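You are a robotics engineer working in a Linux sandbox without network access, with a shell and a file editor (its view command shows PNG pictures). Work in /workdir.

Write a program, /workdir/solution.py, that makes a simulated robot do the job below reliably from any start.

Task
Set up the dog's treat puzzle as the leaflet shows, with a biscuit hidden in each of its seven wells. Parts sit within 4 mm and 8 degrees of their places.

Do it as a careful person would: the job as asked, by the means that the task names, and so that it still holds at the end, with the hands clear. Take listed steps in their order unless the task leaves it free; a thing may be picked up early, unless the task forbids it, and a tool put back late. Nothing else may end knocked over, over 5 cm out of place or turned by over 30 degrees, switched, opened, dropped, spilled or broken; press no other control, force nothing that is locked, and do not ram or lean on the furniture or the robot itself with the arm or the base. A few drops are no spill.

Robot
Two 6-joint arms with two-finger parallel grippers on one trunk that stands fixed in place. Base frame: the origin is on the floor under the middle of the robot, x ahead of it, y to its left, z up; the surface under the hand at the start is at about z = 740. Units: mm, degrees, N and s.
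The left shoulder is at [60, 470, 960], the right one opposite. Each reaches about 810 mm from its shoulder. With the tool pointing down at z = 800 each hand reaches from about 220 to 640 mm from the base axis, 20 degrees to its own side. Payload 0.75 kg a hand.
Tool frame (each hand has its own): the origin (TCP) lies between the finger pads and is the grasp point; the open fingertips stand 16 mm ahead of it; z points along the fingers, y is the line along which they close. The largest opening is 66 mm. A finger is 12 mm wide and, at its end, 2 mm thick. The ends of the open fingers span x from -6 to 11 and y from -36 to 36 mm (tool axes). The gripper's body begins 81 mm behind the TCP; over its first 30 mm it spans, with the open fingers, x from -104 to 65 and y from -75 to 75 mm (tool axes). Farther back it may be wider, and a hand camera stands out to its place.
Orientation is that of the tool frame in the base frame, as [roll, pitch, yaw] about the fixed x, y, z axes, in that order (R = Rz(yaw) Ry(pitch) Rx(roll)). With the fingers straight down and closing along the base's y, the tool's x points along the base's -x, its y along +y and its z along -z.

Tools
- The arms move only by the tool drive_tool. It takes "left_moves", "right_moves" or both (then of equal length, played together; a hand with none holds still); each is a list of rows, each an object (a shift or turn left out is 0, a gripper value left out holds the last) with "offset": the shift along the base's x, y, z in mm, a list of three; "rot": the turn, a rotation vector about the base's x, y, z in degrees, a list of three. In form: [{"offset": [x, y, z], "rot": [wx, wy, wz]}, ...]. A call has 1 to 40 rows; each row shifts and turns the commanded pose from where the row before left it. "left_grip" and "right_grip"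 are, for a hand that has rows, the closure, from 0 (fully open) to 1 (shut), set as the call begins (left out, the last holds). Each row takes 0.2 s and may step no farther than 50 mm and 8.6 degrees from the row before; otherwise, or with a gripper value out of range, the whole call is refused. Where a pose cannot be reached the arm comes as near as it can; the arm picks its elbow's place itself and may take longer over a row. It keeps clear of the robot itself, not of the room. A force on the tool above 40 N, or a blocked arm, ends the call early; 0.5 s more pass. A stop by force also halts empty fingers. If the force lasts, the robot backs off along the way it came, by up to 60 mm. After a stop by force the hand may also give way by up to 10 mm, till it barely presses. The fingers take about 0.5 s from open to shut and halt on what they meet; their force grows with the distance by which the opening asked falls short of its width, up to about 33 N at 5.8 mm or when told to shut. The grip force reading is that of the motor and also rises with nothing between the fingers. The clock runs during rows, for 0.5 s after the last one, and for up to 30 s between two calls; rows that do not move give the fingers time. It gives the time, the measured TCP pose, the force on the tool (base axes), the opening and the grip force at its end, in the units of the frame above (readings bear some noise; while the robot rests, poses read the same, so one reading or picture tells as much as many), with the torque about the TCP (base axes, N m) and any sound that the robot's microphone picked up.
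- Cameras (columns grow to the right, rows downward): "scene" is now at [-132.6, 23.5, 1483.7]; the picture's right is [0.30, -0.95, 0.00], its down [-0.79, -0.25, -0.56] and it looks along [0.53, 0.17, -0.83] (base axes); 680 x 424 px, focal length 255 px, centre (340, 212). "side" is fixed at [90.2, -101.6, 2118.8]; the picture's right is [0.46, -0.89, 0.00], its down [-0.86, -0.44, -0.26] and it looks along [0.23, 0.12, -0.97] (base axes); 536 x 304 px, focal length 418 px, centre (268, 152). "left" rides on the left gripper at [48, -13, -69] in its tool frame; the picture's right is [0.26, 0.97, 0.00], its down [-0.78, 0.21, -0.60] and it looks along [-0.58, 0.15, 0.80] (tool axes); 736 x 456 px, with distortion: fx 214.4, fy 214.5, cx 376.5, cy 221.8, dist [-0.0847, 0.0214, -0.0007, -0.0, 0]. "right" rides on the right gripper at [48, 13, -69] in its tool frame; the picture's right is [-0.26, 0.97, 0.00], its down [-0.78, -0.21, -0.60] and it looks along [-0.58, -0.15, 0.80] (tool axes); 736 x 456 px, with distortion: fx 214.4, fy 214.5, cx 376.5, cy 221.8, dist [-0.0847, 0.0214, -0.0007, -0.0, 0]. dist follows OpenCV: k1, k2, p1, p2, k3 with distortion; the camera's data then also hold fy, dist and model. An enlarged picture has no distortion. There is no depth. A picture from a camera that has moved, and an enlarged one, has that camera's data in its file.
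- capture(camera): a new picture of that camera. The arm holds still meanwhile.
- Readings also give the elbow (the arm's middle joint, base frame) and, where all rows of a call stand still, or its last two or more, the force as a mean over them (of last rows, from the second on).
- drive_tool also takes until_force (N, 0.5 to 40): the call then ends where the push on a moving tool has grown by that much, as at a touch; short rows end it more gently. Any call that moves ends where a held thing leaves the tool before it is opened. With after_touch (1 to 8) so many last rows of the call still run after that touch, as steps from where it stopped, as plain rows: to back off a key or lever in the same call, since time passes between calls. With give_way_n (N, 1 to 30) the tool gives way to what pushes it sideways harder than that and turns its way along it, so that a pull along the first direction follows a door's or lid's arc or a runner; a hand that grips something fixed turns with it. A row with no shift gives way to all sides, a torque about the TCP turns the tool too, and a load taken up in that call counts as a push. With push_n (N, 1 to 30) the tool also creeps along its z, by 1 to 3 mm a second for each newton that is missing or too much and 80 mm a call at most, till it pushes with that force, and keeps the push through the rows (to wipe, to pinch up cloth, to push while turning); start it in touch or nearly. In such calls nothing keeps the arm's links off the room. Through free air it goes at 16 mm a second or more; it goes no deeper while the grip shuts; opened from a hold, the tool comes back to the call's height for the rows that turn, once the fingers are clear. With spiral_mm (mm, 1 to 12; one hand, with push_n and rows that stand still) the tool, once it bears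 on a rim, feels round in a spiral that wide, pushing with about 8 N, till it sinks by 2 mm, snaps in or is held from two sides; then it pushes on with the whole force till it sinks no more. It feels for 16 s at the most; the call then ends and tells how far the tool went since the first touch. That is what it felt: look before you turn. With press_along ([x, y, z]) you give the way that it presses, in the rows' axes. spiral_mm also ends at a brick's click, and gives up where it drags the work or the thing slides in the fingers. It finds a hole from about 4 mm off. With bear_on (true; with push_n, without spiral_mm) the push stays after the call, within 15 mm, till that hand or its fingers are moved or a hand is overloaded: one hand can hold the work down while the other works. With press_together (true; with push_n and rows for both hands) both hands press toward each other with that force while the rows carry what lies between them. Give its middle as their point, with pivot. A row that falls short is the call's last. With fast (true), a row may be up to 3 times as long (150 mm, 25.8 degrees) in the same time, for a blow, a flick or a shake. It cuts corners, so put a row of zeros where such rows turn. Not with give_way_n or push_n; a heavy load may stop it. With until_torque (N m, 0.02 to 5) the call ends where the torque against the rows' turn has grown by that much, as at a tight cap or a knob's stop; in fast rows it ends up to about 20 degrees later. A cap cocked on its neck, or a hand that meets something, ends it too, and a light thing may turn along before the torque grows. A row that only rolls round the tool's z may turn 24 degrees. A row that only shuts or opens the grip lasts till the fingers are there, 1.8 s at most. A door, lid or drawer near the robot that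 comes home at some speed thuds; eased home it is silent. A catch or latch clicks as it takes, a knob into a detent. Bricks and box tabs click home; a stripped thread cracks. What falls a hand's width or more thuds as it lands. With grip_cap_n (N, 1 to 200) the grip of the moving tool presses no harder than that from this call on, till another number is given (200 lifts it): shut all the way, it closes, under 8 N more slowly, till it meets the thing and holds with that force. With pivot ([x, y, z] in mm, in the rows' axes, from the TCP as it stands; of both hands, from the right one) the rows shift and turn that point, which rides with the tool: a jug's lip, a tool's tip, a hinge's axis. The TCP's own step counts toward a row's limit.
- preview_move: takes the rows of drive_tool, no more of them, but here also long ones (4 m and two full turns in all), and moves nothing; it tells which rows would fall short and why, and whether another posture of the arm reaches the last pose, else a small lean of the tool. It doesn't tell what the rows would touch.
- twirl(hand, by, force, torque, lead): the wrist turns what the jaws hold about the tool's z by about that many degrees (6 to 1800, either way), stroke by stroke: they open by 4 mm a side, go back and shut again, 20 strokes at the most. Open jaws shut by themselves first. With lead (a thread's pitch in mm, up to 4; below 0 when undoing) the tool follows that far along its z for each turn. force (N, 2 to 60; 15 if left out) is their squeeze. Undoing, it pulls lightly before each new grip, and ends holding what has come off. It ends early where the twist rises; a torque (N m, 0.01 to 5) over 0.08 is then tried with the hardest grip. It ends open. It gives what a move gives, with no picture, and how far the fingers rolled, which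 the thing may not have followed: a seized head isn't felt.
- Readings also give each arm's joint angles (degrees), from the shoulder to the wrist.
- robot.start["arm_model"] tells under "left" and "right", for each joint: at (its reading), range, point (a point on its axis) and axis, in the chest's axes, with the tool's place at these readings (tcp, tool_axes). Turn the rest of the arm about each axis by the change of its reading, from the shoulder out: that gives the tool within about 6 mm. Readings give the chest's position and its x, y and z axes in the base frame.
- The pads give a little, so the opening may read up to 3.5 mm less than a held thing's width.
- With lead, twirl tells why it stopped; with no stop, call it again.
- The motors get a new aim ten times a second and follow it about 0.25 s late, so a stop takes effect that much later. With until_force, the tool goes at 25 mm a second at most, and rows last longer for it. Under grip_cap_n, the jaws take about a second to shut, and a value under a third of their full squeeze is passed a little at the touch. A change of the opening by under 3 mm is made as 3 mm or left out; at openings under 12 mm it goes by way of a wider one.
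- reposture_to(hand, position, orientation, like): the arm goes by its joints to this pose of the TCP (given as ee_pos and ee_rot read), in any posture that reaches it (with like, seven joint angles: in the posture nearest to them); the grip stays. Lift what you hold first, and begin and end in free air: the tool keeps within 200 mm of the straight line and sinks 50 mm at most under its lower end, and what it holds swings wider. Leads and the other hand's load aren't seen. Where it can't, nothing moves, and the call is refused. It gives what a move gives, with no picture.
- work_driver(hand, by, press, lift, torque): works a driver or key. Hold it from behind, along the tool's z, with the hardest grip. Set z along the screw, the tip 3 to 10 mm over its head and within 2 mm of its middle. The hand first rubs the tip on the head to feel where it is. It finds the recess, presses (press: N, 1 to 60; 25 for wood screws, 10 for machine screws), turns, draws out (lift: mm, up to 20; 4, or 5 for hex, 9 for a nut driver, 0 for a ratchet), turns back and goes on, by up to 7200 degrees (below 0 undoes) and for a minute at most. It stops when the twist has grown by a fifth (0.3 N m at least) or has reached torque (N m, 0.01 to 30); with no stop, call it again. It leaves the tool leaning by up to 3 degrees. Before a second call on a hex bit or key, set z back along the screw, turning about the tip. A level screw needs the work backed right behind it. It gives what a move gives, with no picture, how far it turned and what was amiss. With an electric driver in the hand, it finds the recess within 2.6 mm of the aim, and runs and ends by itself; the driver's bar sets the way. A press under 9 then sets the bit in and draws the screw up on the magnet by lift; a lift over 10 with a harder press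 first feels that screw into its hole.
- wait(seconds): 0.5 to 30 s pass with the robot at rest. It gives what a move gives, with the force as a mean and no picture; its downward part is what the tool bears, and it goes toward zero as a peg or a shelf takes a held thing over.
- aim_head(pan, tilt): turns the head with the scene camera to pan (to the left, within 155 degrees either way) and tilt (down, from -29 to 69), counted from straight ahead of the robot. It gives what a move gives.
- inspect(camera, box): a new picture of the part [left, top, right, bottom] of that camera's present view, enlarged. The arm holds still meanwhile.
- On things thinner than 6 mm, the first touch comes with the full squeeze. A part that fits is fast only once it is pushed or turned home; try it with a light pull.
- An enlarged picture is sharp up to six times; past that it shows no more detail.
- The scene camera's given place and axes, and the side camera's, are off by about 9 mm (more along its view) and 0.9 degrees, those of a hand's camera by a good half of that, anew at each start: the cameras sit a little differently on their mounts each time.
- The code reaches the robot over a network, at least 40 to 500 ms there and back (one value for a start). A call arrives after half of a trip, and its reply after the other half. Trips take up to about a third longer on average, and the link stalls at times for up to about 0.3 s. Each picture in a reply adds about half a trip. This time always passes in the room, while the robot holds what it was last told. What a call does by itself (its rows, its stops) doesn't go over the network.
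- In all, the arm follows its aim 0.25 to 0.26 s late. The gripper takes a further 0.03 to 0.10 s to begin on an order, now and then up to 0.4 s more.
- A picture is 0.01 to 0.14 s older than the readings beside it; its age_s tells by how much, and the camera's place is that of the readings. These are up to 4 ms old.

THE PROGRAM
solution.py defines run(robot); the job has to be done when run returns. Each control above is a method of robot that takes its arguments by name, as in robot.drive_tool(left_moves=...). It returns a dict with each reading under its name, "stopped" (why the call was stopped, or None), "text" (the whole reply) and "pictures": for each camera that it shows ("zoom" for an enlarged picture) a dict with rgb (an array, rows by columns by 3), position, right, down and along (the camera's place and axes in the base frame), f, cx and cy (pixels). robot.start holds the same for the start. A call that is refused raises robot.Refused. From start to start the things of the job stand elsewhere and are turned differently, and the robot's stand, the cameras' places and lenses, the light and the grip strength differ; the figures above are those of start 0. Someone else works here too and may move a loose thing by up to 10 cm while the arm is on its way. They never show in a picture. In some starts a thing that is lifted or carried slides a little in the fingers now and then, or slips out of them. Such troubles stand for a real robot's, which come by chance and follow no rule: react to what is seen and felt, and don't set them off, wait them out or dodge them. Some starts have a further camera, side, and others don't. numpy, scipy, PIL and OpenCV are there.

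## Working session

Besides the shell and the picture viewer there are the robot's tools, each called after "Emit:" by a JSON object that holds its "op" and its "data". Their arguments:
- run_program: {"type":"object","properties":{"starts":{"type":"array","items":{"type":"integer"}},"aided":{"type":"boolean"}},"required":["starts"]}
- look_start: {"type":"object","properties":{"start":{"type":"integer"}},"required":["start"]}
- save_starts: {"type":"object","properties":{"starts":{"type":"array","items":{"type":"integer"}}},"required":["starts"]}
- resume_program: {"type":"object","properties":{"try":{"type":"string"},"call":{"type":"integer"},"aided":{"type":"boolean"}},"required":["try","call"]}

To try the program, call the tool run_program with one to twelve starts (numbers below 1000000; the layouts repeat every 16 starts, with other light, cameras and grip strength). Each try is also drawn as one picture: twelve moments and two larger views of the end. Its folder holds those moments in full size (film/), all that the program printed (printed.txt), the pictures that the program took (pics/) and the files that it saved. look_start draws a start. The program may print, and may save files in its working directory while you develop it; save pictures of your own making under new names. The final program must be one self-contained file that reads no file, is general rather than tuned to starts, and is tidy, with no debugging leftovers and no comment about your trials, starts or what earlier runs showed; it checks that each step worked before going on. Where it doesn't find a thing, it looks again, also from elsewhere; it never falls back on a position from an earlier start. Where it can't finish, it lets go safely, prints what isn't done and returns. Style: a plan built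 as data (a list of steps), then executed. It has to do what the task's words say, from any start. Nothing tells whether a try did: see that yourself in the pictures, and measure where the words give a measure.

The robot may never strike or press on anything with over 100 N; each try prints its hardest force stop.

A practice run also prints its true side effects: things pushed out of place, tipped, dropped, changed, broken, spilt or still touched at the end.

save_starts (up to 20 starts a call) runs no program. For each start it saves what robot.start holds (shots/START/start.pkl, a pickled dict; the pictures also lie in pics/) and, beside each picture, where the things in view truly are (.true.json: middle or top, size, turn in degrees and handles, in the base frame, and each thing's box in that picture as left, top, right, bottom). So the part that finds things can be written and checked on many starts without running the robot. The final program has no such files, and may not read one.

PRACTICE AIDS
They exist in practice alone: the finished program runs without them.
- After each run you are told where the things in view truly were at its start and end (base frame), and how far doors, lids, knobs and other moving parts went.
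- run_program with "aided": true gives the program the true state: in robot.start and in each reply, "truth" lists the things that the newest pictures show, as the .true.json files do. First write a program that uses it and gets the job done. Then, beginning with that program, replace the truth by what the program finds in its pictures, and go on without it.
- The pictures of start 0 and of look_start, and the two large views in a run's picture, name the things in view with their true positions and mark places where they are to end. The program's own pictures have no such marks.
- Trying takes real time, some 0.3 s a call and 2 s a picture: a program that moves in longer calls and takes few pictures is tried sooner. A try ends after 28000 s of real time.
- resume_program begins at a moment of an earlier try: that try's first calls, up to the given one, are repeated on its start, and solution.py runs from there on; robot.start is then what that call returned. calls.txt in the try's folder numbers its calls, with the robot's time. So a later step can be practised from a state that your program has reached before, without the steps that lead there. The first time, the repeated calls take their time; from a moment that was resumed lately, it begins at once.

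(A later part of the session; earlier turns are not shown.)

View /workdir/runs/002_start0/film.png

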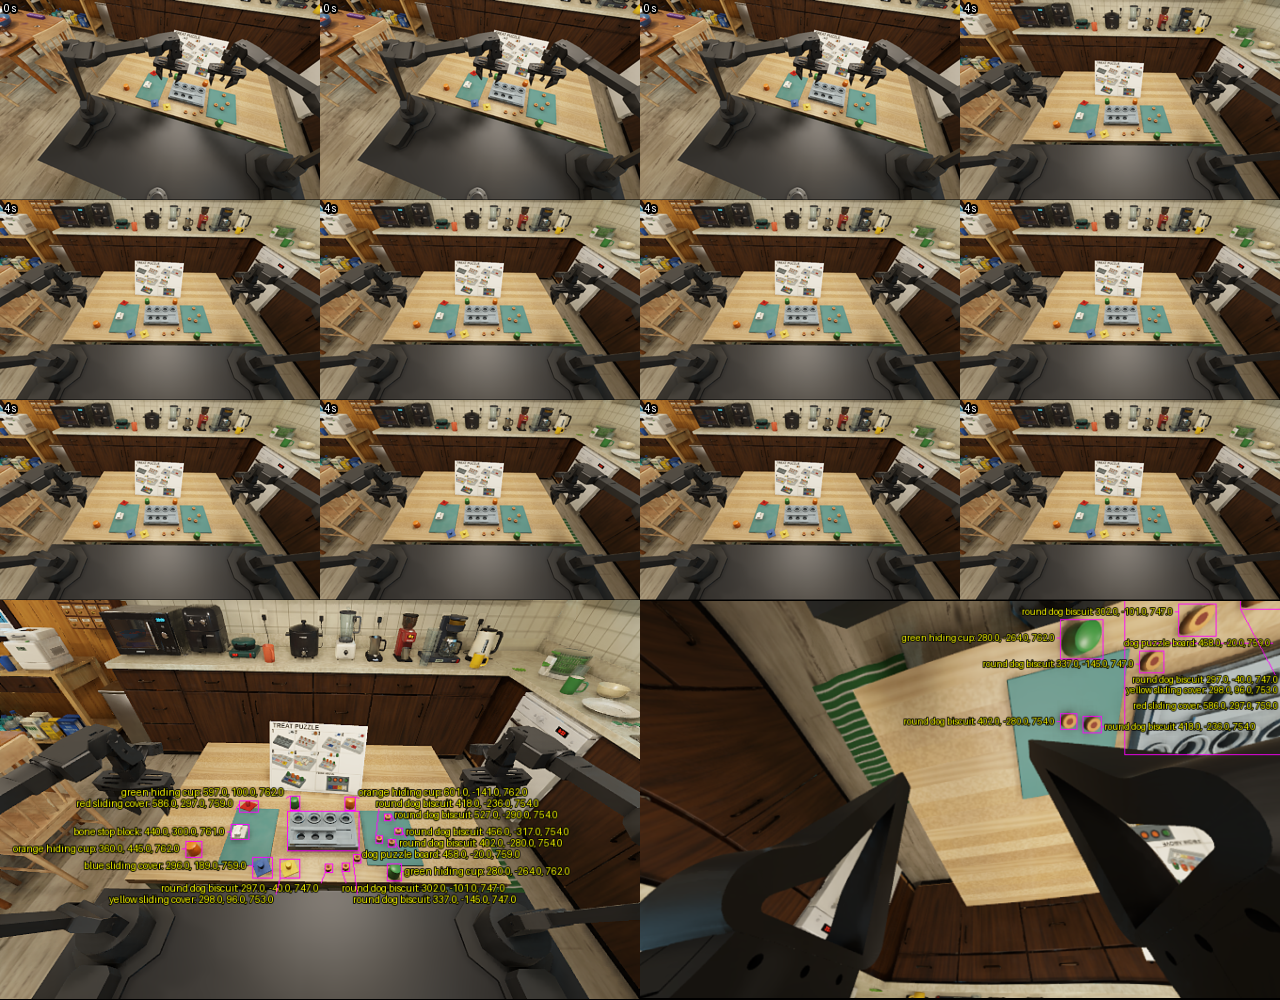

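View /workdir/runs/002_start0/pics/004_zoom.png

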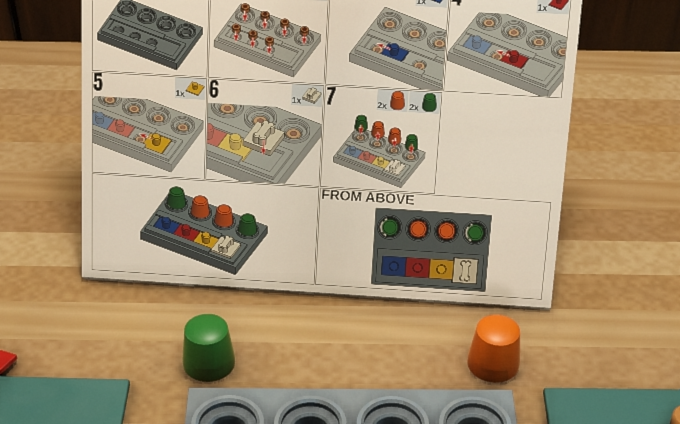

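View /workdir/runs/002_start0/pics/005_zoom.png

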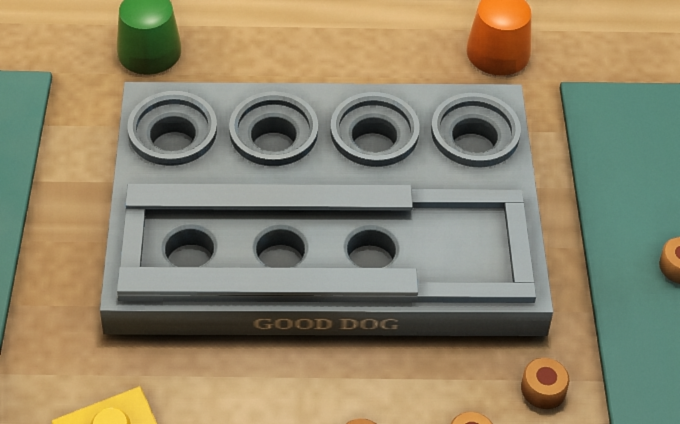

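```bash
cd /workdir; cat > solution.py <<'E'
import numpy as np
def run(robot):
    s=robot.start
    print([t for t in s['truth']][:2] if isinstance(s['truth'],list) else s['truth'])
    tr=s['truth']
    b=[t for t in tr if 'board' in t['name']][0]['centre']
    L=np.array([280,480,1060])-s['left_ee_pos'];R=np.array([280,-480,1060])-s['right_ee_pos']
    r=robot.drive_tool(left_moves=[{"offset":list(L/12)}]*12, right_moves=[{"offset":list(R/12)}]*12)
    r=robot.aim_head(pan=0,tilt=45)
    r=robot.capture(camera='scene')
    p=r['pictures']['scene']
    def proj(X):
        d=np.array(X)-p['position']
        return p['cx']+p['f']*d@p['right']/(d@p['along']), p['cy']+p['f']*d@p['down']/(d@p['along'])
    for X,w in (([b[0]+330,b[1],850],70),([b[0],b[1],750],57)):
        u,v=proj(X)
        w=w*p['f']/255
        r=robot.inspect(camera='scene',box=[int(u-w),int(v-w*0.62),int(u+w),int(v+w*0.62)])
E
```

```text
(no output)
```

Emit:
{"op": "run_program", "data": {"starts": [0,1,2,3,4,5,6,7,16,17], "aided": true}}

```text
start 0: the program ran to its end; ended at 5 s after 5 calls; force stops 0; side effects: none; picture: runs/003_start0/film.png
truly, at the start (base frame, mm): dog puzzle board middle [458.0, -20.0, 759.0], turned -89.0 degrees; round dog biscuit middle [302.0, -101.0, 747.0], turned 102.0 degrees; round dog biscuit middle [527.0, -290.0, 754.0], turned -160.0 degrees; round dog biscuit middle [297.0, -40.0, 747.0], turned -101.0 degrees; round dog biscuit middle [456.0, -317.0, 754.0], turned -144.0 degrees; round dog biscuit middle [402.0, -280.0, 754.0], turned 90.0 degrees; round dog biscuit middle [337.0, -145.0, 747.0], turned -177.0 degrees; round dog biscuit middle [418.0, -236.0, 754.0], turned 137.0 degrees; blue sliding cover middle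 [296.0, 189.0, 759.0], turned 117.0 degrees; red sliding cover middle [586.0, 297.0, 759.0], turned -25.0 degrees; yellow sliding cover middle [298.0, 96.0, 753.0], turned 115.0 degrees; bone stop block middle [440.0, 300.0, 761.0], turned -91.0 degrees; green hiding cup middle [597.0, 100.0, 762.0], turned -91.0 degrees; orange hiding cup middle [360.0, 445.0, 762.0], turned -4.0 degrees; orange hiding cup middle [601.0, -141.0, 762.0], turned -91.0 degrees; green hiding cup middle [280.0, -264.0, 762.0], turned 30.0 degrees
truly, at the end (base frame, mm): dog puzzle board middle [458.0, -20.0, 759.0], turned -89.0 degrees; round dog biscuit middle [302.0, -101.0, 747.0], turned 102.0 degrees; round dog biscuit middle [527.0, -290.0, 754.0], turned -160.0 degrees; round dog biscuit middle [297.0, -40.0, 747.0], turned -101.0 degrees; round dog biscuit middle [456.0, -317.0, 754.0], turned -144.0 degrees; round dog biscuit middle [402.0, -280.0, 754.0], turned 90.0 degrees; round dog biscuit middle [337.0, -145.0, 747.0], turned -177.0 degrees; round dog biscuit middle [418.0, -236.0, 754.0], turned 137.0 degrees; blue sliding cover middle [296.0, 189.0, 759.0], turned 117.0 degrees; red sliding cover middle [586.0, 297.0, 759.0], turned -25.0 degrees; yellow sliding cover middle [298.0, 96.0, 753.0], turned 115.0 degrees; bone stop block middle [440.0, 300.0, 761.0], turned -91.0 degrees; green hiding cup middle [597.0, 100.0, 762.0], turned -91.0 degrees; orange hiding cup middle [360.0, 445.0, 762.0], turned -4.0 degrees; orange hiding cup middle [601.0, -141.0, 762.0], turned -91.0 degrees; green hiding cup middle [280.0, -264.0, 762.0], turned 30.0 degrees
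[{'name': 'dog puzzle board', 'centre': [458.0, -20.0, 759.0], 'size': [260.0, 176.0, 39.0], 'yaw': -89.0, 'tilt': 0, 'foot_top_z': [740.0, 778.0]}, {'name': 'round dog biscuit', 'centre': [302.0, -101.0, 747.0], 'size': [26.0, 26.0, 15.0], 'yaw': 102.0, 'tilt': 0, 'foot_top_z': [740.0, 755.0]}]

start 1: the program ran to its end; ended at 6 s after 5 calls; force stops 0; side effects: none; picture: runs/003_start1/film.png
truly, at the start (base frame, mm): dog puzzle board middle [440.0, -57.0, 759.0], turned -89.0 degrees; round dog biscuit middle [458.0, -371.0, 754.0], turned -20.0 degrees; round dog biscuit middle [299.0, -487.0, 747.0], turned -125.0 degrees; round dog biscuit middle [507.0, -354.0, 754.0], turned -65.0 degrees; round dog biscuit middle [308.0, -174.0, 747.0], turned 131.0 degrees; round dog biscuit middle [402.0, -330.0, 754.0], turned 90.0 degrees; round dog biscuit middle [548.0, -520.0, 747.0], turned 123.0 degrees; round dog biscuit middle [293.0, -399.0, 747.0], turned 166.0 degrees; blue sliding cover middle [289.0, 274.0, 758.0], turned 89.0 degrees; red sliding cover middle [658.0, 337.0, 753.0], turned -134.0 degrees; yellow sliding cover middle [415.0, 144.0, 760.0], turned 136.0 degrees; bone stop block middle [502.0, 234.0, 761.0], turned -112.0 degrees; green hiding cup middle [699.0, 220.0, 762.0], turned -46.0 degrees; orange hiding cup middle [282.0, 59.0, 762.0], turned -97.0 degrees; orange hiding cup middle [375.0, -238.0, 769.0], turned -119.0 degrees; green hiding cup middle [631.0, -422.0, 762.0], turned -127.0 degrees
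truly, at the end (base frame, mm): dog puzzle board middle [440.0, -57.0, 759.0], turned -89.0 degrees; round dog biscuit middle [458.0, -371.0, 754.0], turned -20.0 degrees; round dog biscuit middle [299.0, -487.0, 747.0], turned -125.0 degrees; round dog biscuit middle [507.0, -354.0, 754.0], turned -65.0 degrees; round dog biscuit middle [308.0, -174.0, 747.0], turned 131.0 degrees; round dog biscuit middle [402.0, -330.0, 754.0], turned 90.0 degrees; round dog biscuit middle [548.0, -520.0, 747.0], turned 123.0 degrees; round dog biscuit middle [293.0, -399.0, 747.0], turned 166.0 degrees; blue sliding cover middle [289.0, 274.0, 758.0], turned 89.0 degrees; red sliding cover middle [658.0, 337.0, 753.0], turned -134.0 degrees; yellow sliding cover middle [415.0, 144.0, 760.0], turned 136.0 degrees; bone stop block middle [502.0, 234.0, 761.0], turned -112.0 degrees; green hiding cup middle [699.0, 220.0, 762.0], turned -46.0 degrees; orange hiding cup middle [282.0, 59.0, 762.0], turned -97.0 degrees; orange hiding cup middle [375.0, -238.0, 769.0], turned -119.0 degrees; green hiding cup middle [631.0, -422.0, 762.0], turned -127.0 degrees
[{'name': 'dog puzzle board', 'centre': [440.0, -57.0, 759.0], 'size': [260.0, 176.0, 39.0], 'yaw': -89.0, 'tilt': 0, 'foot_top_z': [740.0, 778.0]}, {'name': 'round dog biscuit', 'centre': [458.0, -371.0, 754.0], 'size': [26.0, 26.0, 15.0], 'yaw': -20.0, 'tilt': 0, 'foot_top_z': [747.0, 762.0]}]

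start 2: the program ran to its end; ended at 7 s after 5 calls; force stops 0; side effects: none; picture: runs/003_start2/film.png
truly, at the start (base frame, mm): dog puzzle board middle [444.0, 6.0, 759.0], turned -90.0 degrees; round dog biscuit middle [558.0, -169.0, 751.0], turned 157.0 degrees; round dog biscuit middle [473.0, -332.0, 754.0], turned -152.0 degrees; round dog biscuit middle [406.0, -470.0, 747.0], turned 121.0 degrees; round dog biscuit middle [527.0, -236.0, 754.0], turned 84.0 degrees; round dog biscuit middle [402.0, -280.0, 754.0], turned 90.0 degrees; round dog biscuit middle [290.0, -432.0, 747.0], turned -110.0 degrees; round dog biscuit middle [307.0, -80.0, 747.0], turned 148.0 degrees; blue sliding cover middle [304.0, 90.0, 753.0], turned 13.0 degrees; red sliding cover middle [530.0, 278.0, 760.0], turned 44.0 degrees; yellow sliding cover middle [344.0, 244.0, 760.0], turned -170.0 degrees; bone stop block middle [375.0, 369.0, 758.0], turned 66.0 degrees; green hiding cup middle [711.0, 240.0, 762.0], turned 35.0 degrees; orange hiding cup middle [560.0, 383.0, 762.0], turned 41.0 degrees; orange hiding cup middle [702.0, -342.0, 762.0], turned -113.0 degrees; green hiding cup middle [282.0, -177.0, 762.0], turned -68.0 degrees
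truly, at the end (base frame, mm): dog puzzle board middle [444.0, 6.0, 759.0], turned -90.0 degrees; round dog biscuit middle [558.0, -169.0, 751.0], turned 157.0 degrees; round dog biscuit middle [473.0, -332.0, 754.0], turned -152.0 degrees; round dog biscuit middle [406.0, -470.0, 747.0], turned 121.0 degrees; round dog biscuit middle [527.0, -236.0, 754.0], turned 84.0 degrees; round dog biscuit middle [402.0, -280.0, 754.0], turned 90.0 degrees; round dog biscuit middle [290.0, -432.0, 747.0], turned -110.0 degrees; round dog biscuit middle [307.0, -80.0, 747.0], turned 148.0 degrees; blue sliding cover middle [304.0, 90.0, 753.0], turned 13.0 degrees; red sliding cover middle [530.0, 278.0, 760.0], turned 44.0 degrees; yellow sliding cover middle [344.0, 244.0, 760.0], turned -170.0 degrees; bone stop block middle [375.0, 369.0, 758.0], turned 66.0 degrees; green hiding cup middle [711.0, 240.0, 762.0], turned 35.0 degrees; orange hiding cup middle [560.0, 383.0, 762.0], turned 41.0 degrees; orange hiding cup middle [702.0, -342.0, 762.0], turned -113.0 degrees; green hiding cup middle [282.0, -177.0, 762.0], turned -68.0 degrees
[{'name': 'dog puzzle board', 'centre': [444.0, 6.0, 759.0], 'size': [260.0, 176.0, 39.0], 'yaw': -90.0, 'tilt': 0, 'foot_top_z': [740.0, 778.0]}, {'name': 'round dog biscuit', 'centre': [558.0, -169.0, 751.0], 'size': [26.0, 26.0, 15.0], 'yaw': 157.0, 'tilt': 20, 'foot_top_z': [738.0, 764.0]}]

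start 3: the program ran to its end; ended at 6 s after 5 calls; force stops 0; side effects: none; picture: runs/003_start3/film.png
truly, at the start (base frame, mm): dog puzzle board middle [450.0, -10.0, 759.0], turned -90.0 degrees; round dog biscuit middle [340.0, -455.0, 747.0], turned 177.0 degrees; round dog biscuit middle [416.0, -213.0, 754.0], turned -107.0 degrees; round dog biscuit middle [269.0, -188.0, 747.0], turned 57.0 degrees; round dog biscuit middle [443.0, -391.0, 751.0], turned 70.0 degrees; round dog biscuit middle [402.0, -280.0, 754.0], turned 90.0 degrees; round dog biscuit middle [747.0, -461.0, 747.0], turned -108.0 degrees; round dog biscuit middle [526.0, -372.0, 754.0], turned 35.0 degrees; blue sliding cover middle [691.0, 418.0, 753.0], turned 65.0 degrees; red sliding cover middle [490.0, 162.0, 760.0], turned -93.0 degrees; yellow sliding cover middle [309.0, 94.0, 753.0], turned 135.0 degrees; bone stop block middle [682.0, 270.0, 754.0], turned -125.0 degrees; green hiding cup middle [445.0, 454.0, 762.0], turned 18.0 degrees; orange hiding cup middle [337.0, 175.0, 769.0], turned -177.0 degrees; orange hiding cup middle [472.0, -274.0, 769.0], turned -119.0 degrees; green hiding cup middle [618.0, -79.0, 762.0], turned -6.0 degrees
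truly, at the end (base frame, mm): dog puzzle board middle [450.0, -10.0, 759.0], turned -90.0 degrees; round dog biscuit middle [340.0, -455.0, 747.0], turned 177.0 degrees; round dog biscuit middle [416.0, -213.0, 754.0], turned -107.0 degrees; round dog biscuit middle [269.0, -188.0, 747.0], turned 57.0 degrees; round dog biscuit middle [443.0, -391.0, 751.0], turned 70.0 degrees; round dog biscuit middle [402.0, -280.0, 754.0], turned 90.0 degrees; round dog biscuit middle [747.0, -461.0, 747.0], turned -108.0 degrees; round dog biscuit middle [526.0, -372.0, 754.0], turned 35.0 degrees; blue sliding cover middle [691.0, 418.0, 753.0], turned 65.0 degrees; red sliding cover middle [490.0, 162.0, 760.0], turned -93.0 degrees; yellow sliding cover middle [309.0, 94.0, 753.0], turned 135.0 degrees; bone stop block middle [682.0, 270.0, 754.0], turned -125.0 degrees; green hiding cup middle [445.0, 454.0, 762.0], turned 18.0 degrees; orange hiding cup middle [337.0, 175.0, 769.0], turned -177.0 degrees; orange hiding cup middle [472.0, -274.0, 769.0], turned -119.0 degrees; green hiding cup middle [618.0, -79.0, 762.0], turned -6.0 degrees
[{'name': 'dog puzzle board', 'centre': [450.0, -10.0, 759.0], 'size': [260.0, 176.0, 39.0], 'yaw': -90.0, 'tilt': 0, 'foot_top_z': [740.0, 778.0]}, {'name': 'round dog biscuit', 'centre': [340.0, -455.0, 747.0], 'size': [26.0, 26.0, 15.0], 'yaw': 177.0, 'tilt': 0, 'foot_top_z': [740.0, 755.0]}]

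start 4: the program ran to its end; ended at 5 s after 5 calls; force stops 0; side effects: none; picture: runs/003_start4/film.png
truly, at the start (base frame, mm): dog puzzle board middle [561.0, -120.0, 759.0], turned -91.0 degrees; round dog biscuit middle [456.0, -577.0, 747.0], turned 113.0 degrees; round dog biscuit middle [631.0, -626.0, 747.0], turned -8.0 degrees; round dog biscuit middle [446.0, -357.0, 754.0], turned -34.0 degrees; round dog biscuit middle [408.0, -163.0, 747.0], turned -165.0 degrees; round dog biscuit middle [502.0, -380.0, 754.0], turned 90.0 degrees; round dog biscuit middle [648.0, -286.0, 754.0], turned 116.0 degrees; round dog biscuit middle [474.0, -488.0, 752.0], turned 84.0 degrees; blue sliding cover middle [725.0, 202.0, 753.0], turned 13.0 degrees; red sliding cover middle [587.0, 82.0, 760.0], turned -3.0 degrees; yellow sliding cover middle [421.0, 98.0, 760.0], turned 29.0 degrees; bone stop block middle [540.0, 195.0, 761.0], turned -90.0 degrees; green hiding cup middle [624.0, 310.0, 762.0], turned 159.0 degrees; orange hiding cup middle [479.0, 321.0, 762.0], turned 21.0 degrees; orange hiding cup middle [385.0, -350.0, 762.0], turned 89.0 degrees; green hiding cup middle [655.0, -458.0, 769.0], turned -61.0 degrees
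truly, at the end (base frame, mm): dog puzzle board middle [561.0, -120.0, 759.0], turned -91.0 degrees; round dog biscuit middle [456.0, -577.0, 747.0], turned 113.0 degrees; round dog biscuit middle [631.0, -626.0, 747.0], turned -8.0 degrees; round dog biscuit middle [446.0, -357.0, 754.0], turned -34.0 degrees; round dog biscuit middle [408.0, -163.0, 747.0], turned -165.0 degrees; round dog biscuit middle [502.0, -380.0, 754.0], turned 90.0 degrees; round dog biscuit middle [648.0, -286.0, 754.0], turned 116.0 degrees; round dog biscuit middle [474.0, -488.0, 752.0], turned 84.0 degrees; blue sliding cover middle [725.0, 202.0, 753.0], turned 13.0 degrees; red sliding cover middle [587.0, 82.0, 760.0], turned -3.0 degrees; yellow sliding cover middle [421.0, 98.0, 760.0], turned 29.0 degrees; bone stop block middle [540.0, 195.0, 761.0], turned -90.0 degrees; green hiding cup middle [624.0, 310.0, 762.0], turned 159.0 degrees; orange hiding cup middle [479.0, 321.0, 762.0], turned 21.0 degrees; orange hiding cup middle [385.0, -350.0, 762.0], turned 89.0 degrees; green hiding cup middle [655.0, -458.0, 769.0], turned -61.0 degrees
[{'name': 'dog puzzle board', 'centre': [561.0, -120.0, 759.0], 'size': [260.0, 176.0, 39.0], 'yaw': -91.0, 'tilt': 0, 'foot_top_z': [740.0, 778.0]}, {'name': 'round dog biscuit', 'centre': [456.0, -577.0, 747.0], 'size': [26.0, 26.0, 15.0], 'yaw': 113.0, 'tilt': 0, 'foot_top_z': [740.0, 755.0]}]

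start 5: the program ran to its end; ended at 4 s after 5 calls; force stops 0; side effects: none; picture: runs/003_start5/film.png
truly, at the start (base frame, mm): dog puzzle board middle [500.0, 90.0, 759.0], turned -90.0 degrees; round dog biscuit middle [592.0, -189.0, 754.0], turned 67.0 degrees; round dog biscuit middle [394.0, -401.0, 747.0], turned 98.0 degrees; round dog biscuit middle [492.0, -126.0, 754.0], turned 92.0 degrees; round dog biscuit middle [401.0, -92.0, 754.0], turned -165.0 degrees; round dog biscuit middle [452.0, -180.0, 754.0], turned 90.0 degrees; round dog biscuit middle [570.0, -133.0, 754.0], turned 62.0 degrees; round dog biscuit middle [342.0, -21.0, 747.0], turned -18.0 degrees; blue sliding cover middle [668.0, 268.0, 753.0], turned 98.0 degrees; red sliding cover middle [564.0, 295.0, 760.0], turned -28.0 degrees; yellow sliding cover middle [360.0, 58.0, 753.0], turned -27.0 degrees; bone stop block middle [583.0, 473.0, 758.0], turned 82.0 degrees; green hiding cup middle [389.0, 529.0, 762.0], turned -150.0 degrees; orange hiding cup middle [351.0, 172.0, 762.0], turned -58.0 degrees; orange hiding cup middle [478.0, -354.0, 762.0], turned -61.0 degrees; green hiding cup middle [719.0, -382.0, 762.0], turned -75.0 degrees
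truly, at the end (base frame, mm): dog puzzle board middle [500.0, 90.0, 759.0], turned -90.0 degrees; round dog biscuit middle [592.0, -189.0, 754.0], turned 67.0 degrees; round dog biscuit middle [394.0, -401.0, 747.0], turned 98.0 degrees; round dog biscuit middle [492.0, -126.0, 754.0], turned 92.0 degrees; round dog biscuit middle [401.0, -92.0, 754.0], turned -165.0 degrees; round dog biscuit middle [452.0, -180.0, 754.0], turned 90.0 degrees; round dog biscuit middle [570.0, -133.0, 754.0], turned 62.0 degrees; round dog biscuit middle [342.0, -21.0, 747.0], turned -18.0 degrees; blue sliding cover middle [668.0, 268.0, 753.0], turned 98.0 degrees; red sliding cover middle [564.0, 295.0, 760.0], turned -28.0 degrees; yellow sliding cover middle [360.0, 58.0, 753.0], turned -27.0 degrees; bone stop block middle [583.0, 473.0, 758.0], turned 82.0 degrees; green hiding cup middle [389.0, 529.0, 762.0], turned -150.0 degrees; orange hiding cup middle [351.0, 172.0, 762.0], turned -58.0 degrees; orange hiding cup middle [478.0, -354.0, 762.0], turned -61.0 degrees; green hiding cup middle [719.0, -382.0, 762.0], turned -75.0 degrees
[{'name': 'dog puzzle board', 'centre': [500.0, 90.0, 759.0], 'size': [260.0, 176.0, 39.0], 'yaw': -90.0, 'tilt': 0, 'foot_top_z': [740.0, 778.0]}, {'name': 'round dog biscuit', 'centre': [592.0, -189.0, 754.0], 'size': [26.0, 26.0, 15.0], 'yaw': 67.0, 'tilt': 0, 'foot_top_z': [747.0, 762.0]}]

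start 6: the program ran to its end; ended at 5 s after 5 calls; force stops 0; side effects: none; picture: runs/003_start6/film.png
truly, at the start (base frame, mm): dog puzzle board middle [474.0, -19.0, 759.0], turned -86.0 degrees; round dog biscuit middle [329.0, -375.0, 754.0], turned 59.0 degrees; round dog biscuit middle [605.0, -497.0, 747.0], turned 166.0 degrees; round dog biscuit middle [336.0, -467.0, 747.0], turned -31.0 degrees; round dog biscuit middle [324.0, -82.0, 747.0], turned 8.0 degrees; round dog biscuit middle [402.0, -280.0, 754.0], turned 90.0 degrees; round dog biscuit middle [275.0, -392.0, 747.0], turned 76.0 degrees; round dog biscuit middle [534.0, -476.0, 747.0], turned 98.0 degrees; blue sliding cover middle [318.0, 432.0, 753.0], turned 76.0 degrees; red sliding cover middle [319.0, 73.0, 753.0], turned -9.0 degrees; yellow sliding cover middle [350.0, 174.0, 760.0], turned -67.0 degrees; bone stop block middle [542.0, 254.0, 761.0], turned 129.0 degrees; green hiding cup middle [682.0, 463.0, 762.0], turned 117.0 degrees; orange hiding cup middle [441.0, 209.0, 769.0], turned -115.0 degrees; orange hiding cup middle [332.0, -298.0, 769.0], turned -24.0 degrees; green hiding cup middle [461.0, -227.0, 769.0], turned 16.0 degrees
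truly, at the end (base frame, mm): dog puzzle board middle [474.0, -19.0, 759.0], turned -86.0 degrees; round dog biscuit middle [329.0, -375.0, 754.0], turned 59.0 degrees; round dog biscuit middle [605.0, -497.0, 747.0], turned 166.0 degrees; round dog biscuit middle [336.0, -467.0, 747.0], turned -31.0 degrees; round dog biscuit middle [324.0, -82.0, 747.0], turned 8.0 degrees; round dog biscuit middle [402.0, -280.0, 754.0], turned 90.0 degrees; round dog biscuit middle [275.0, -392.0, 747.0], turned 76.0 degrees; round dog biscuit middle [534.0, -476.0, 747.0], turned 98.0 degrees; blue sliding cover middle [318.0, 432.0, 753.0], turned 76.0 degrees; red sliding cover middle [319.0, 73.0, 753.0], turned -9.0 degrees; yellow sliding cover middle [350.0, 174.0, 760.0], turned -67.0 degrees; bone stop block middle [542.0, 254.0, 761.0], turned 129.0 degrees; green hiding cup middle [682.0, 463.0, 762.0], turned 117.0 degrees; orange hiding cup middle [441.0, 209.0, 769.0], turned -115.0 degrees; orange hiding cup middle [332.0, -298.0, 769.0], turned -24.0 degrees; green hiding cup middle [461.0, -227.0, 769.0], turned 16.0 degrees
[{'name': 'dog puzzle board', 'centre': [474.0, -19.0, 759.0], 'size': [260.0, 176.0, 39.0], 'yaw': -86.0, 'tilt': 0, 'foot_top_z': [740.0, 778.0]}, {'name': 'round dog biscuit', 'centre': [329.0, -375.0, 754.0], 'size': [26.0, 26.0, 15.0], 'yaw': 59.0, 'tilt': 0, 'foot_top_z': [747.0, 762.0]}]

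start 7: the program ran to its end; ended at 7 s after 5 calls; force stops 0; side effects: none; picture: runs/003_start7/film.png
truly, at the start (base frame, mm): dog puzzle board middle [439.0, -5.0, 759.0], turned -97.0 degrees; round dog biscuit middle [283.0, -202.0, 747.0], turned -122.0 degrees; round dog biscuit middle [289.0, -37.0, 747.0], turned 57.0 degrees; round dog biscuit middle [579.0, -186.0, 751.0], turned -159.0 degrees; round dog biscuit middle [562.0, -337.0, 754.0], turned 34.0 degrees; round dog biscuit middle [402.0, -280.0, 754.0], turned 90.0 degrees; round dog biscuit middle [296.0, -101.0, 747.0], turned -88.0 degrees; round dog biscuit middle [487.0, -507.0, 747.0], turned 160.0 degrees; blue sliding cover middle [440.0, 205.0, 760.0], turned -90.0 degrees; red sliding cover middle [380.0, 469.0, 753.0], turned 88.0 degrees; yellow sliding cover middle [522.0, 215.0, 760.0], turned 78.0 degrees; bone stop block middle [440.0, 295.0, 761.0], turned -90.0 degrees; green hiding cup middle [705.0, 231.0, 762.0], turned -3.0 degrees; orange hiding cup middle [597.0, 53.0, 762.0], turned -75.0 degrees; orange hiding cup middle [341.0, -431.0, 762.0], turned 58.0 degrees; green hiding cup middle [585.0, -83.0, 762.0], turned -9.0 degrees
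truly, at the end (base frame, mm): dog puzzle board middle [439.0, -5.0, 759.0], turned -97.0 degrees; round dog biscuit middle [283.0, -202.0, 747.0], turned -122.0 degrees; round dog biscuit middle [289.0, -37.0, 747.0], turned 57.0 degrees; round dog biscuit middle [579.0, -186.0, 751.0], turned -159.0 degrees; round dog biscuit middle [562.0, -337.0, 754.0], turned 34.0 degrees; round dog biscuit middle [402.0, -280.0, 754.0], turned 90.0 degrees; round dog biscuit middle [296.0, -101.0, 747.0], turned -88.0 degrees; round dog biscuit middle [487.0, -507.0, 747.0], turned 160.0 degrees; blue sliding cover middle [440.0, 205.0, 760.0], turned -90.0 degrees; red sliding cover middle [380.0, 469.0, 753.0], turned 88.0 degrees; yellow sliding cover middle [522.0, 215.0, 760.0], turned 78.0 degrees; bone stop block middle [440.0, 295.0, 761.0], turned -90.0 degrees; green hiding cup middle [705.0, 231.0, 762.0], turned -3.0 degrees; orange hiding cup middle [597.0, 53.0, 762.0], turned -75.0 degrees; orange hiding cup middle [341.0, -431.0, 762.0], turned 58.0 degrees; green hiding cup middle [585.0, -83.0, 762.0], turned -9.0 degrees
[{'name': 'dog puzzle board', 'centre': [439.0, -5.0, 759.0], 'size': [260.0, 176.0, 39.0], 'yaw': -97.0, 'tilt': 0, 'foot_top_z': [740.0, 778.0]}, {'name': 'round dog biscuit', 'centre': [283.0, -202.0, 747.0], 'size': [26.0, 26.0, 15.0], 'yaw': -122.0, 'tilt': 0, 'foot_top_z': [740.0, 755.0]}]

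start 16: the program ran to its end; ended at 5 s after 5 calls; force stops 0; side effects: none; picture: runs/003_start16/film.png
truly, at the start (base frame, mm): dog puzzle board middle [458.0, -20.0, 759.0], turned -89.0 degrees; round dog biscuit middle [302.0, -101.0, 747.0], turned 102.0 degrees; round dog biscuit middle [527.0, -290.0, 754.0], turned -160.0 degrees; round dog biscuit middle [297.0, -40.0, 747.0], turned -101.0 degrees; round dog biscuit middle [456.0, -317.0, 754.0], turned -144.0 degrees; round dog biscuit middle [402.0, -280.0, 754.0], turned 90.0 degrees; round dog biscuit middle [337.0, -145.0, 747.0], turned -177.0 degrees; round dog biscuit middle [418.0, -236.0, 754.0], turned 137.0 degrees; blue sliding cover middle [296.0, 189.0, 759.0], turned 117.0 degrees; red sliding cover middle [586.0, 297.0, 759.0], turned -25.0 degrees; yellow sliding cover middle [298.0, 96.0, 753.0], turned 115.0 degrees; bone stop block middle [440.0, 300.0, 761.0], turned -91.0 degrees; green hiding cup middle [597.0, 100.0, 762.0], turned -91.0 degrees; orange hiding cup middle [360.0, 445.0, 762.0], turned -4.0 degrees; orange hiding cup middle [601.0, -141.0, 762.0], turned -91.0 degrees; green hiding cup middle [280.0, -264.0, 762.0], turned 30.0 degrees
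truly, at the end (base frame, mm): dog puzzle board middle [458.0, -20.0, 759.0], turned -89.0 degrees; round dog biscuit middle [302.0, -101.0, 747.0], turned 102.0 degrees; round dog biscuit middle [527.0, -290.0, 754.0], turned -160.0 degrees; round dog biscuit middle [297.0, -40.0, 747.0], turned -101.0 degrees; round dog biscuit middle [456.0, -317.0, 754.0], turned -144.0 degrees; round dog biscuit middle [402.0, -280.0, 754.0], turned 90.0 degrees; round dog biscuit middle [337.0, -145.0, 747.0], turned -177.0 degrees; round dog biscuit middle [418.0, -236.0, 754.0], turned 137.0 degrees; blue sliding cover middle [296.0, 189.0, 759.0], turned 117.0 degrees; red sliding cover middle [586.0, 297.0, 759.0], turned -25.0 degrees; yellow sliding cover middle [298.0, 96.0, 753.0], turned 115.0 degrees; bone stop block middle [440.0, 300.0, 761.0], turned -91.0 degrees; green hiding cup middle [597.0, 100.0, 762.0], turned -91.0 degrees; orange hiding cup middle [360.0, 445.0, 762.0], turned -4.0 degrees; orange hiding cup middle [601.0, -141.0, 762.0], turned -91.0 degrees; green hiding cup middle [280.0, -264.0, 762.0], turned 30.0 degrees
[{'name': 'dog puzzle board', 'centre': [458.0, -20.0, 759.0], 'size': [260.0, 176.0, 39.0], 'yaw': -89.0, 'tilt': 0, 'foot_top_z': [740.0, 778.0]}, {'name': 'round dog biscuit', 'centre': [302.0, -101.0, 747.0], 'size': [26.0, 26.0, 15.0], 'yaw': 102.0, 'tilt': 0, 'foot_top_z': [740.0, 755.0]}]

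start 17: the program ran to its end; ended at 5 s after 5 calls; force stops 0; side effects: none; picture: runs/003_start17/film.png
truly, at the start (base frame, mm): dog puzzle board middle [440.0, -57.0, 759.0], turned -89.0 degrees; round dog biscuit middle [458.0, -371.0, 754.0], turned -20.0 degrees; round dog biscuit middle [299.0, -487.0, 747.0], turned -125.0 degrees; round dog biscuit middle [507.0, -354.0, 754.0], turned -65.0 degrees; round dog biscuit middle [308.0, -174.0, 747.0], turned 131.0 degrees; round dog biscuit middle [402.0, -330.0, 754.0], turned 90.0 degrees; round dog biscuit middle [548.0, -520.0, 747.0], turned 123.0 degrees; round dog biscuit middle [293.0, -399.0, 747.0], turned 166.0 degrees; blue sliding cover middle [289.0, 274.0, 758.0], turned 89.0 degrees; red sliding cover middle [658.0, 337.0, 753.0], turned -134.0 degrees; yellow sliding cover middle [415.0, 144.0, 760.0], turned 136.0 degrees; bone stop block middle [502.0, 234.0, 761.0], turned -112.0 degrees; green hiding cup middle [699.0, 220.0, 762.0], turned -46.0 degrees; orange hiding cup middle [282.0, 59.0, 762.0], turned -97.0 degrees; orange hiding cup middle [375.0, -238.0, 769.0], turned -119.0 degrees; green hiding cup middle [631.0, -422.0, 762.0], turned -127.0 degrees
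truly, at the end (base frame, mm): dog puzzle board middle [440.0, -57.0, 759.0], turned -89.0 degrees; round dog biscuit middle [458.0, -371.0, 754.0], turned -20.0 degrees; round dog biscuit middle [299.0, -487.0, 747.0], turned -125.0 degrees; round dog biscuit middle [507.0, -354.0, 754.0], turned -65.0 degrees; round dog biscuit middle [308.0, -174.0, 747.0], turned 131.0 degrees; round dog biscuit middle [402.0, -330.0, 754.0], turned 90.0 degrees; round dog biscuit middle [548.0, -520.0, 747.0], turned 123.0 degrees; round dog biscuit middle [293.0, -399.0, 747.0], turned 166.0 degrees; blue sliding cover middle [289.0, 274.0, 758.0], turned 89.0 degrees; red sliding cover middle [658.0, 337.0, 753.0], turned -134.0 degrees; yellow sliding cover middle [415.0, 144.0, 760.0], turned 136.0 degrees; bone stop block middle [502.0, 234.0, 761.0], turned -112.0 degrees; green hiding cup middle [699.0, 220.0, 762.0], turned -46.0 degrees; orange hiding cup middle [282.0, 59.0, 762.0], turned -97.0 degrees; orange hiding cup middle [375.0, -238.0, 769.0], turned -119.0 degrees; green hiding cup middle [631.0, -422.0, 762.0], turned -127.0 degrees
[{'name': 'dog puzzle board', 'centre': [440.0, -57.0, 759.0], 'size': [260.0, 176.0, 39.0], 'yaw': -89.0, 'tilt': 0, 'foot_top_z': [740.0, 778.0]}, {'name': 'round dog biscuit', 'centre': [458.0, -371.0, 754.0], 'size': [26.0, 26.0, 15.0], 'yaw': -20.0, 'tilt': 0, 'foot_top_z': [747.0, 762.0]}]
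```

```bash
cd /workdir; ls runs/003_start1/pics; python3 -c "
import cv2,numpy as np
ims=[cv2.imread(f'runs/003_start{s}/pics/004_zoom.png') for s in [0,1,2,3,4,5,6,7,16,17]]
ims=[i[:, 80:600] for i in ims]
cv2.imwrite('pics/m1.png',np.vstack([np.hstack(ims[:3]),np.hstack(ims[3:6]),np.hstack(ims[6:9])]))
cv2.imwrite('pics/m2.png',cv2.resize(cv2.imread('runs/003_start0/pics/004_zoom.png'),None,fx=2.2,fy=2.2,interpolation=cv2.INTER_CUBIC))
"
```

```text
000_left.json
000_left.png
000_right.json
000_right.png
000_scene.json
000_scene.png
000_side.json
000_side.png
003_scene.json
003_scene.png
004_zoom.json
004_zoom.png
005_zoom.json
005_zoom.png
```

View /workdir/pics/m1.png

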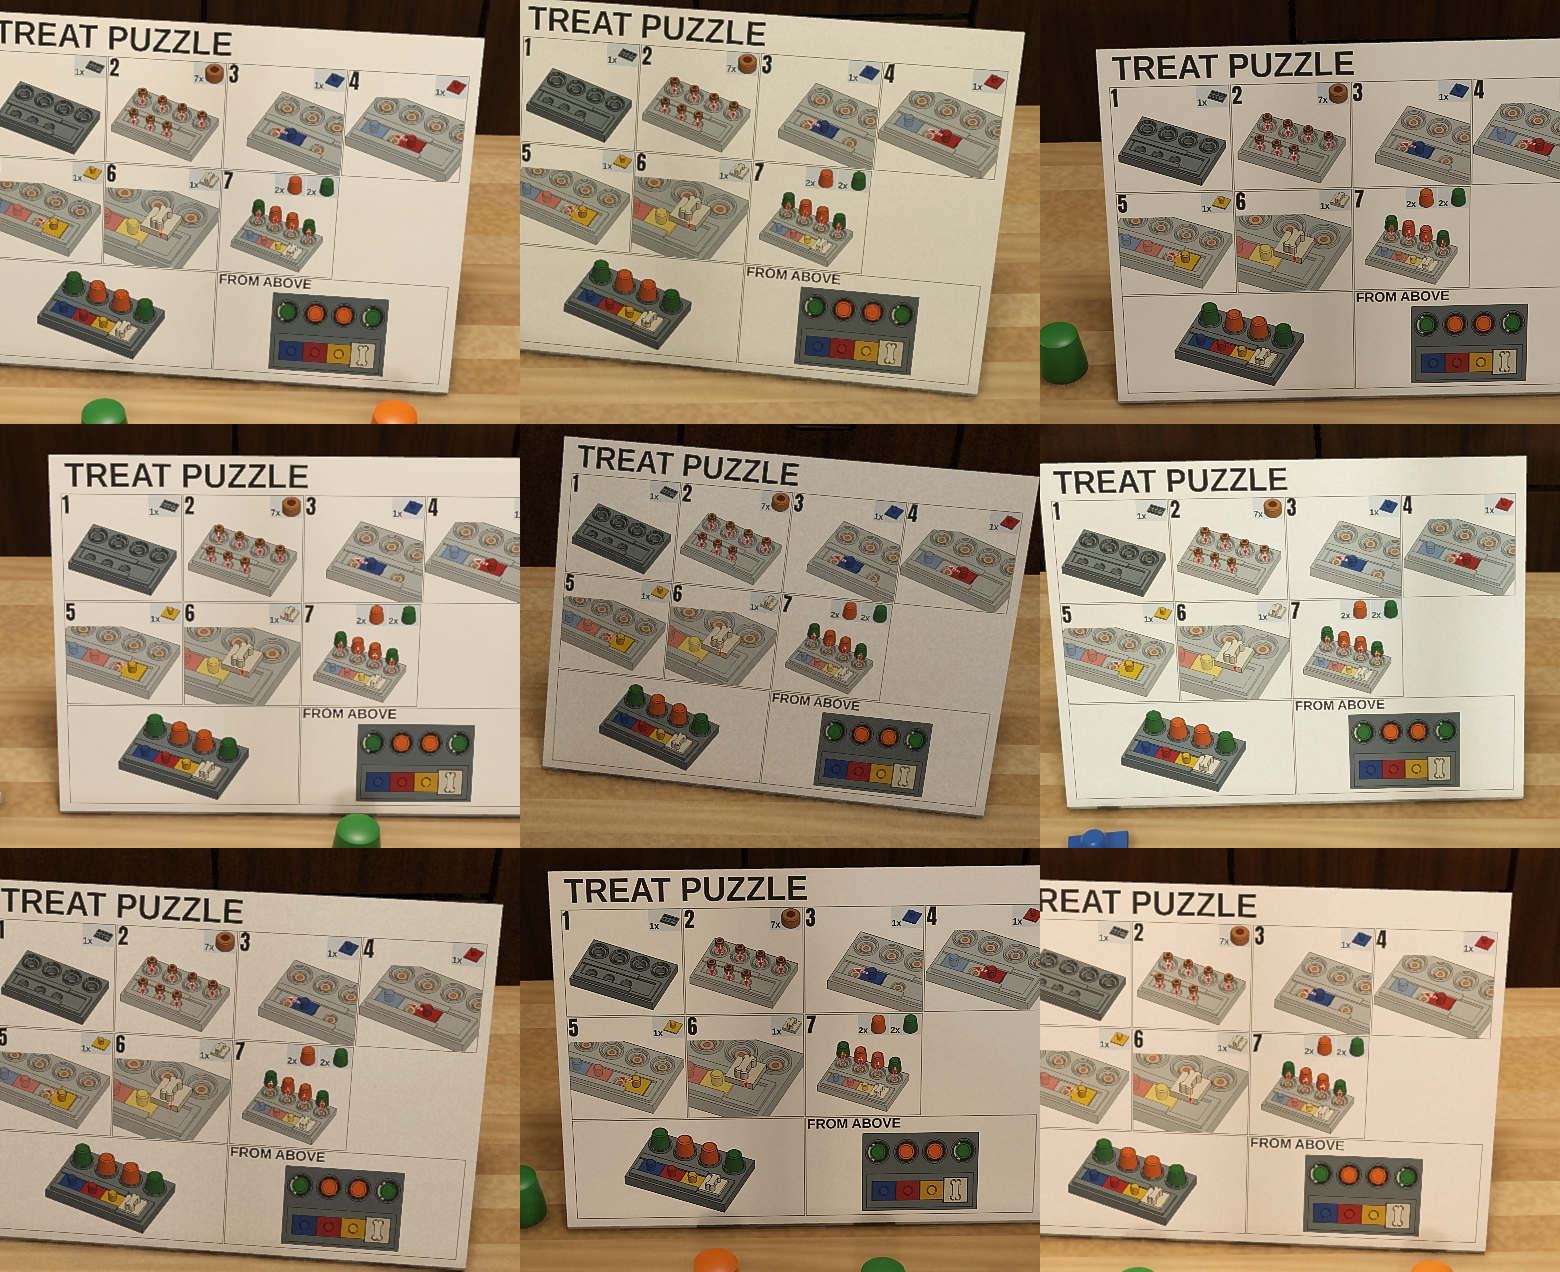

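```bash
mkdir -p /workdir/dev; cd /workdir
cat > dev/exp0.py <<'E'
import numpy as np, pickle
from scipy.spatial.transform import Rotation as Rot
def Rtool(az,tilt):
    return Rot.from_euler('z',az,degrees=True).as_matrix()@Rot.from_euler('y',-tilt,degrees=True).as_matrix()@np.diag([-1.,1,-1])
class Rig:
    def __init__(s,robot):
        s.r=robot; s.last=robot.start; s.log=[]
        s.cmd={h:s.read(h) for h in('left','right')}
    def read(s,h):
        return np.array(s.last[h+'_ee_pos'],float),Rot.from_euler('xyz',s.last[h+'_ee_rot'],degrees=True).as_matrix()
    def move(s,h,p,R,step=30,extra=0,**kw):
        p0,R0=s.cmd[h]; d=np.array(p,float)-p0; w=Rot.from_matrix(R@R0.T).as_rotvec(degrees=True)
        n=int(max(1,np.ceil(np.linalg.norm(d)/step),np.ceil(np.linalg.norm(w)/6)))
        rows=[{'offset':list(d/n),'rot':list(w/n)}]*n+[{'offset':[0,0,0]}]*extra
        s.last=s.r.drive_tool(**{h+'_moves':rows},**kw); s.cmd[h]=(np.array(p,float),R)
        return s.err(h)
    def err(s,h):
        p,R=s.read(h); pc,Rc=s.cmd[h]
        return np.round(np.r_[p-pc,Rot.from_matrix(R@Rc.T).as_rotvec(degrees=True)],1)
    def pic(s,h,box=None,tag=''):
        r=s.r.capture(camera=h) if box is None else s.r.inspect(camera=h,box=box)
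        p=list(r['pictures'].values())[0]
        s.log.append(dict(tag=tag,cam=h,pic=p,last={k:v for k,v in s.last.items() if k!='pictures'},rep={k:v for k,v in r.items() if k!='pictures'},cmd=dict(s.cmd)))
        return p
    def save(s): pickle.dump(s.log,open('log.pkl','wb'))
E
cat dev/exp0.py > solution.py; cat >> solution.py <<'E'
def run(robot):
    g=Rig(robot)
    print(g.move('left',[280,400,1000],Rtool(0,0)))
    print(g.move('right',[410,-60,900],Rtool(45,0)))
    for i in range(3): print('still',g.move('right',*g.cmd['right']))
    g.pic('right',tag='a'); print(g.log[-1]['rep'])
    print(g.move('right',[410,-60,900],Rtool(45,0),right_grip=1,extra=3)); g.pic('right',tag='shut')
    g.pic('right',[276,150,476,274],tag='shutzoom')
    print(g.move('right',[410,-60,900],Rtool(45,0),right_grip=0.6,extra=3),g.last['right_finger_gap']); g.pic('right',tag='half')
    print(g.move('right',[410,-60,900],Rtool(45,0),right_grip=0,extra=3))
    for ax in range(3):
        for sg in (1,-1):
            out=[]
            for i in range(8):
                p=g.cmd['right'][0].copy(); p[ax]+=sg*1.0
                out.append(g.move('right',p,g.cmd['right'][1])[:3].tolist())
            print(ax,sg,out)
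    print(g.move('right',[410,-90,810],Rtool(45,0))); g.pic('right',tag='b')
    print(g.move('right',[495,80,820],Rtool(51,35))); g.pic('right',tag='c')
    print(g.last['text'])
    print(g.move('right',[480,-10,900],Rtool(0,0))); g.pic('right',tag='d')
    print(g.move('right',[450,-10,1000],Rtool(0,-10))); g.pic('right',tag='e')
    print(g.last['text'])
    g.save()
E
```

```text
(no output)
```

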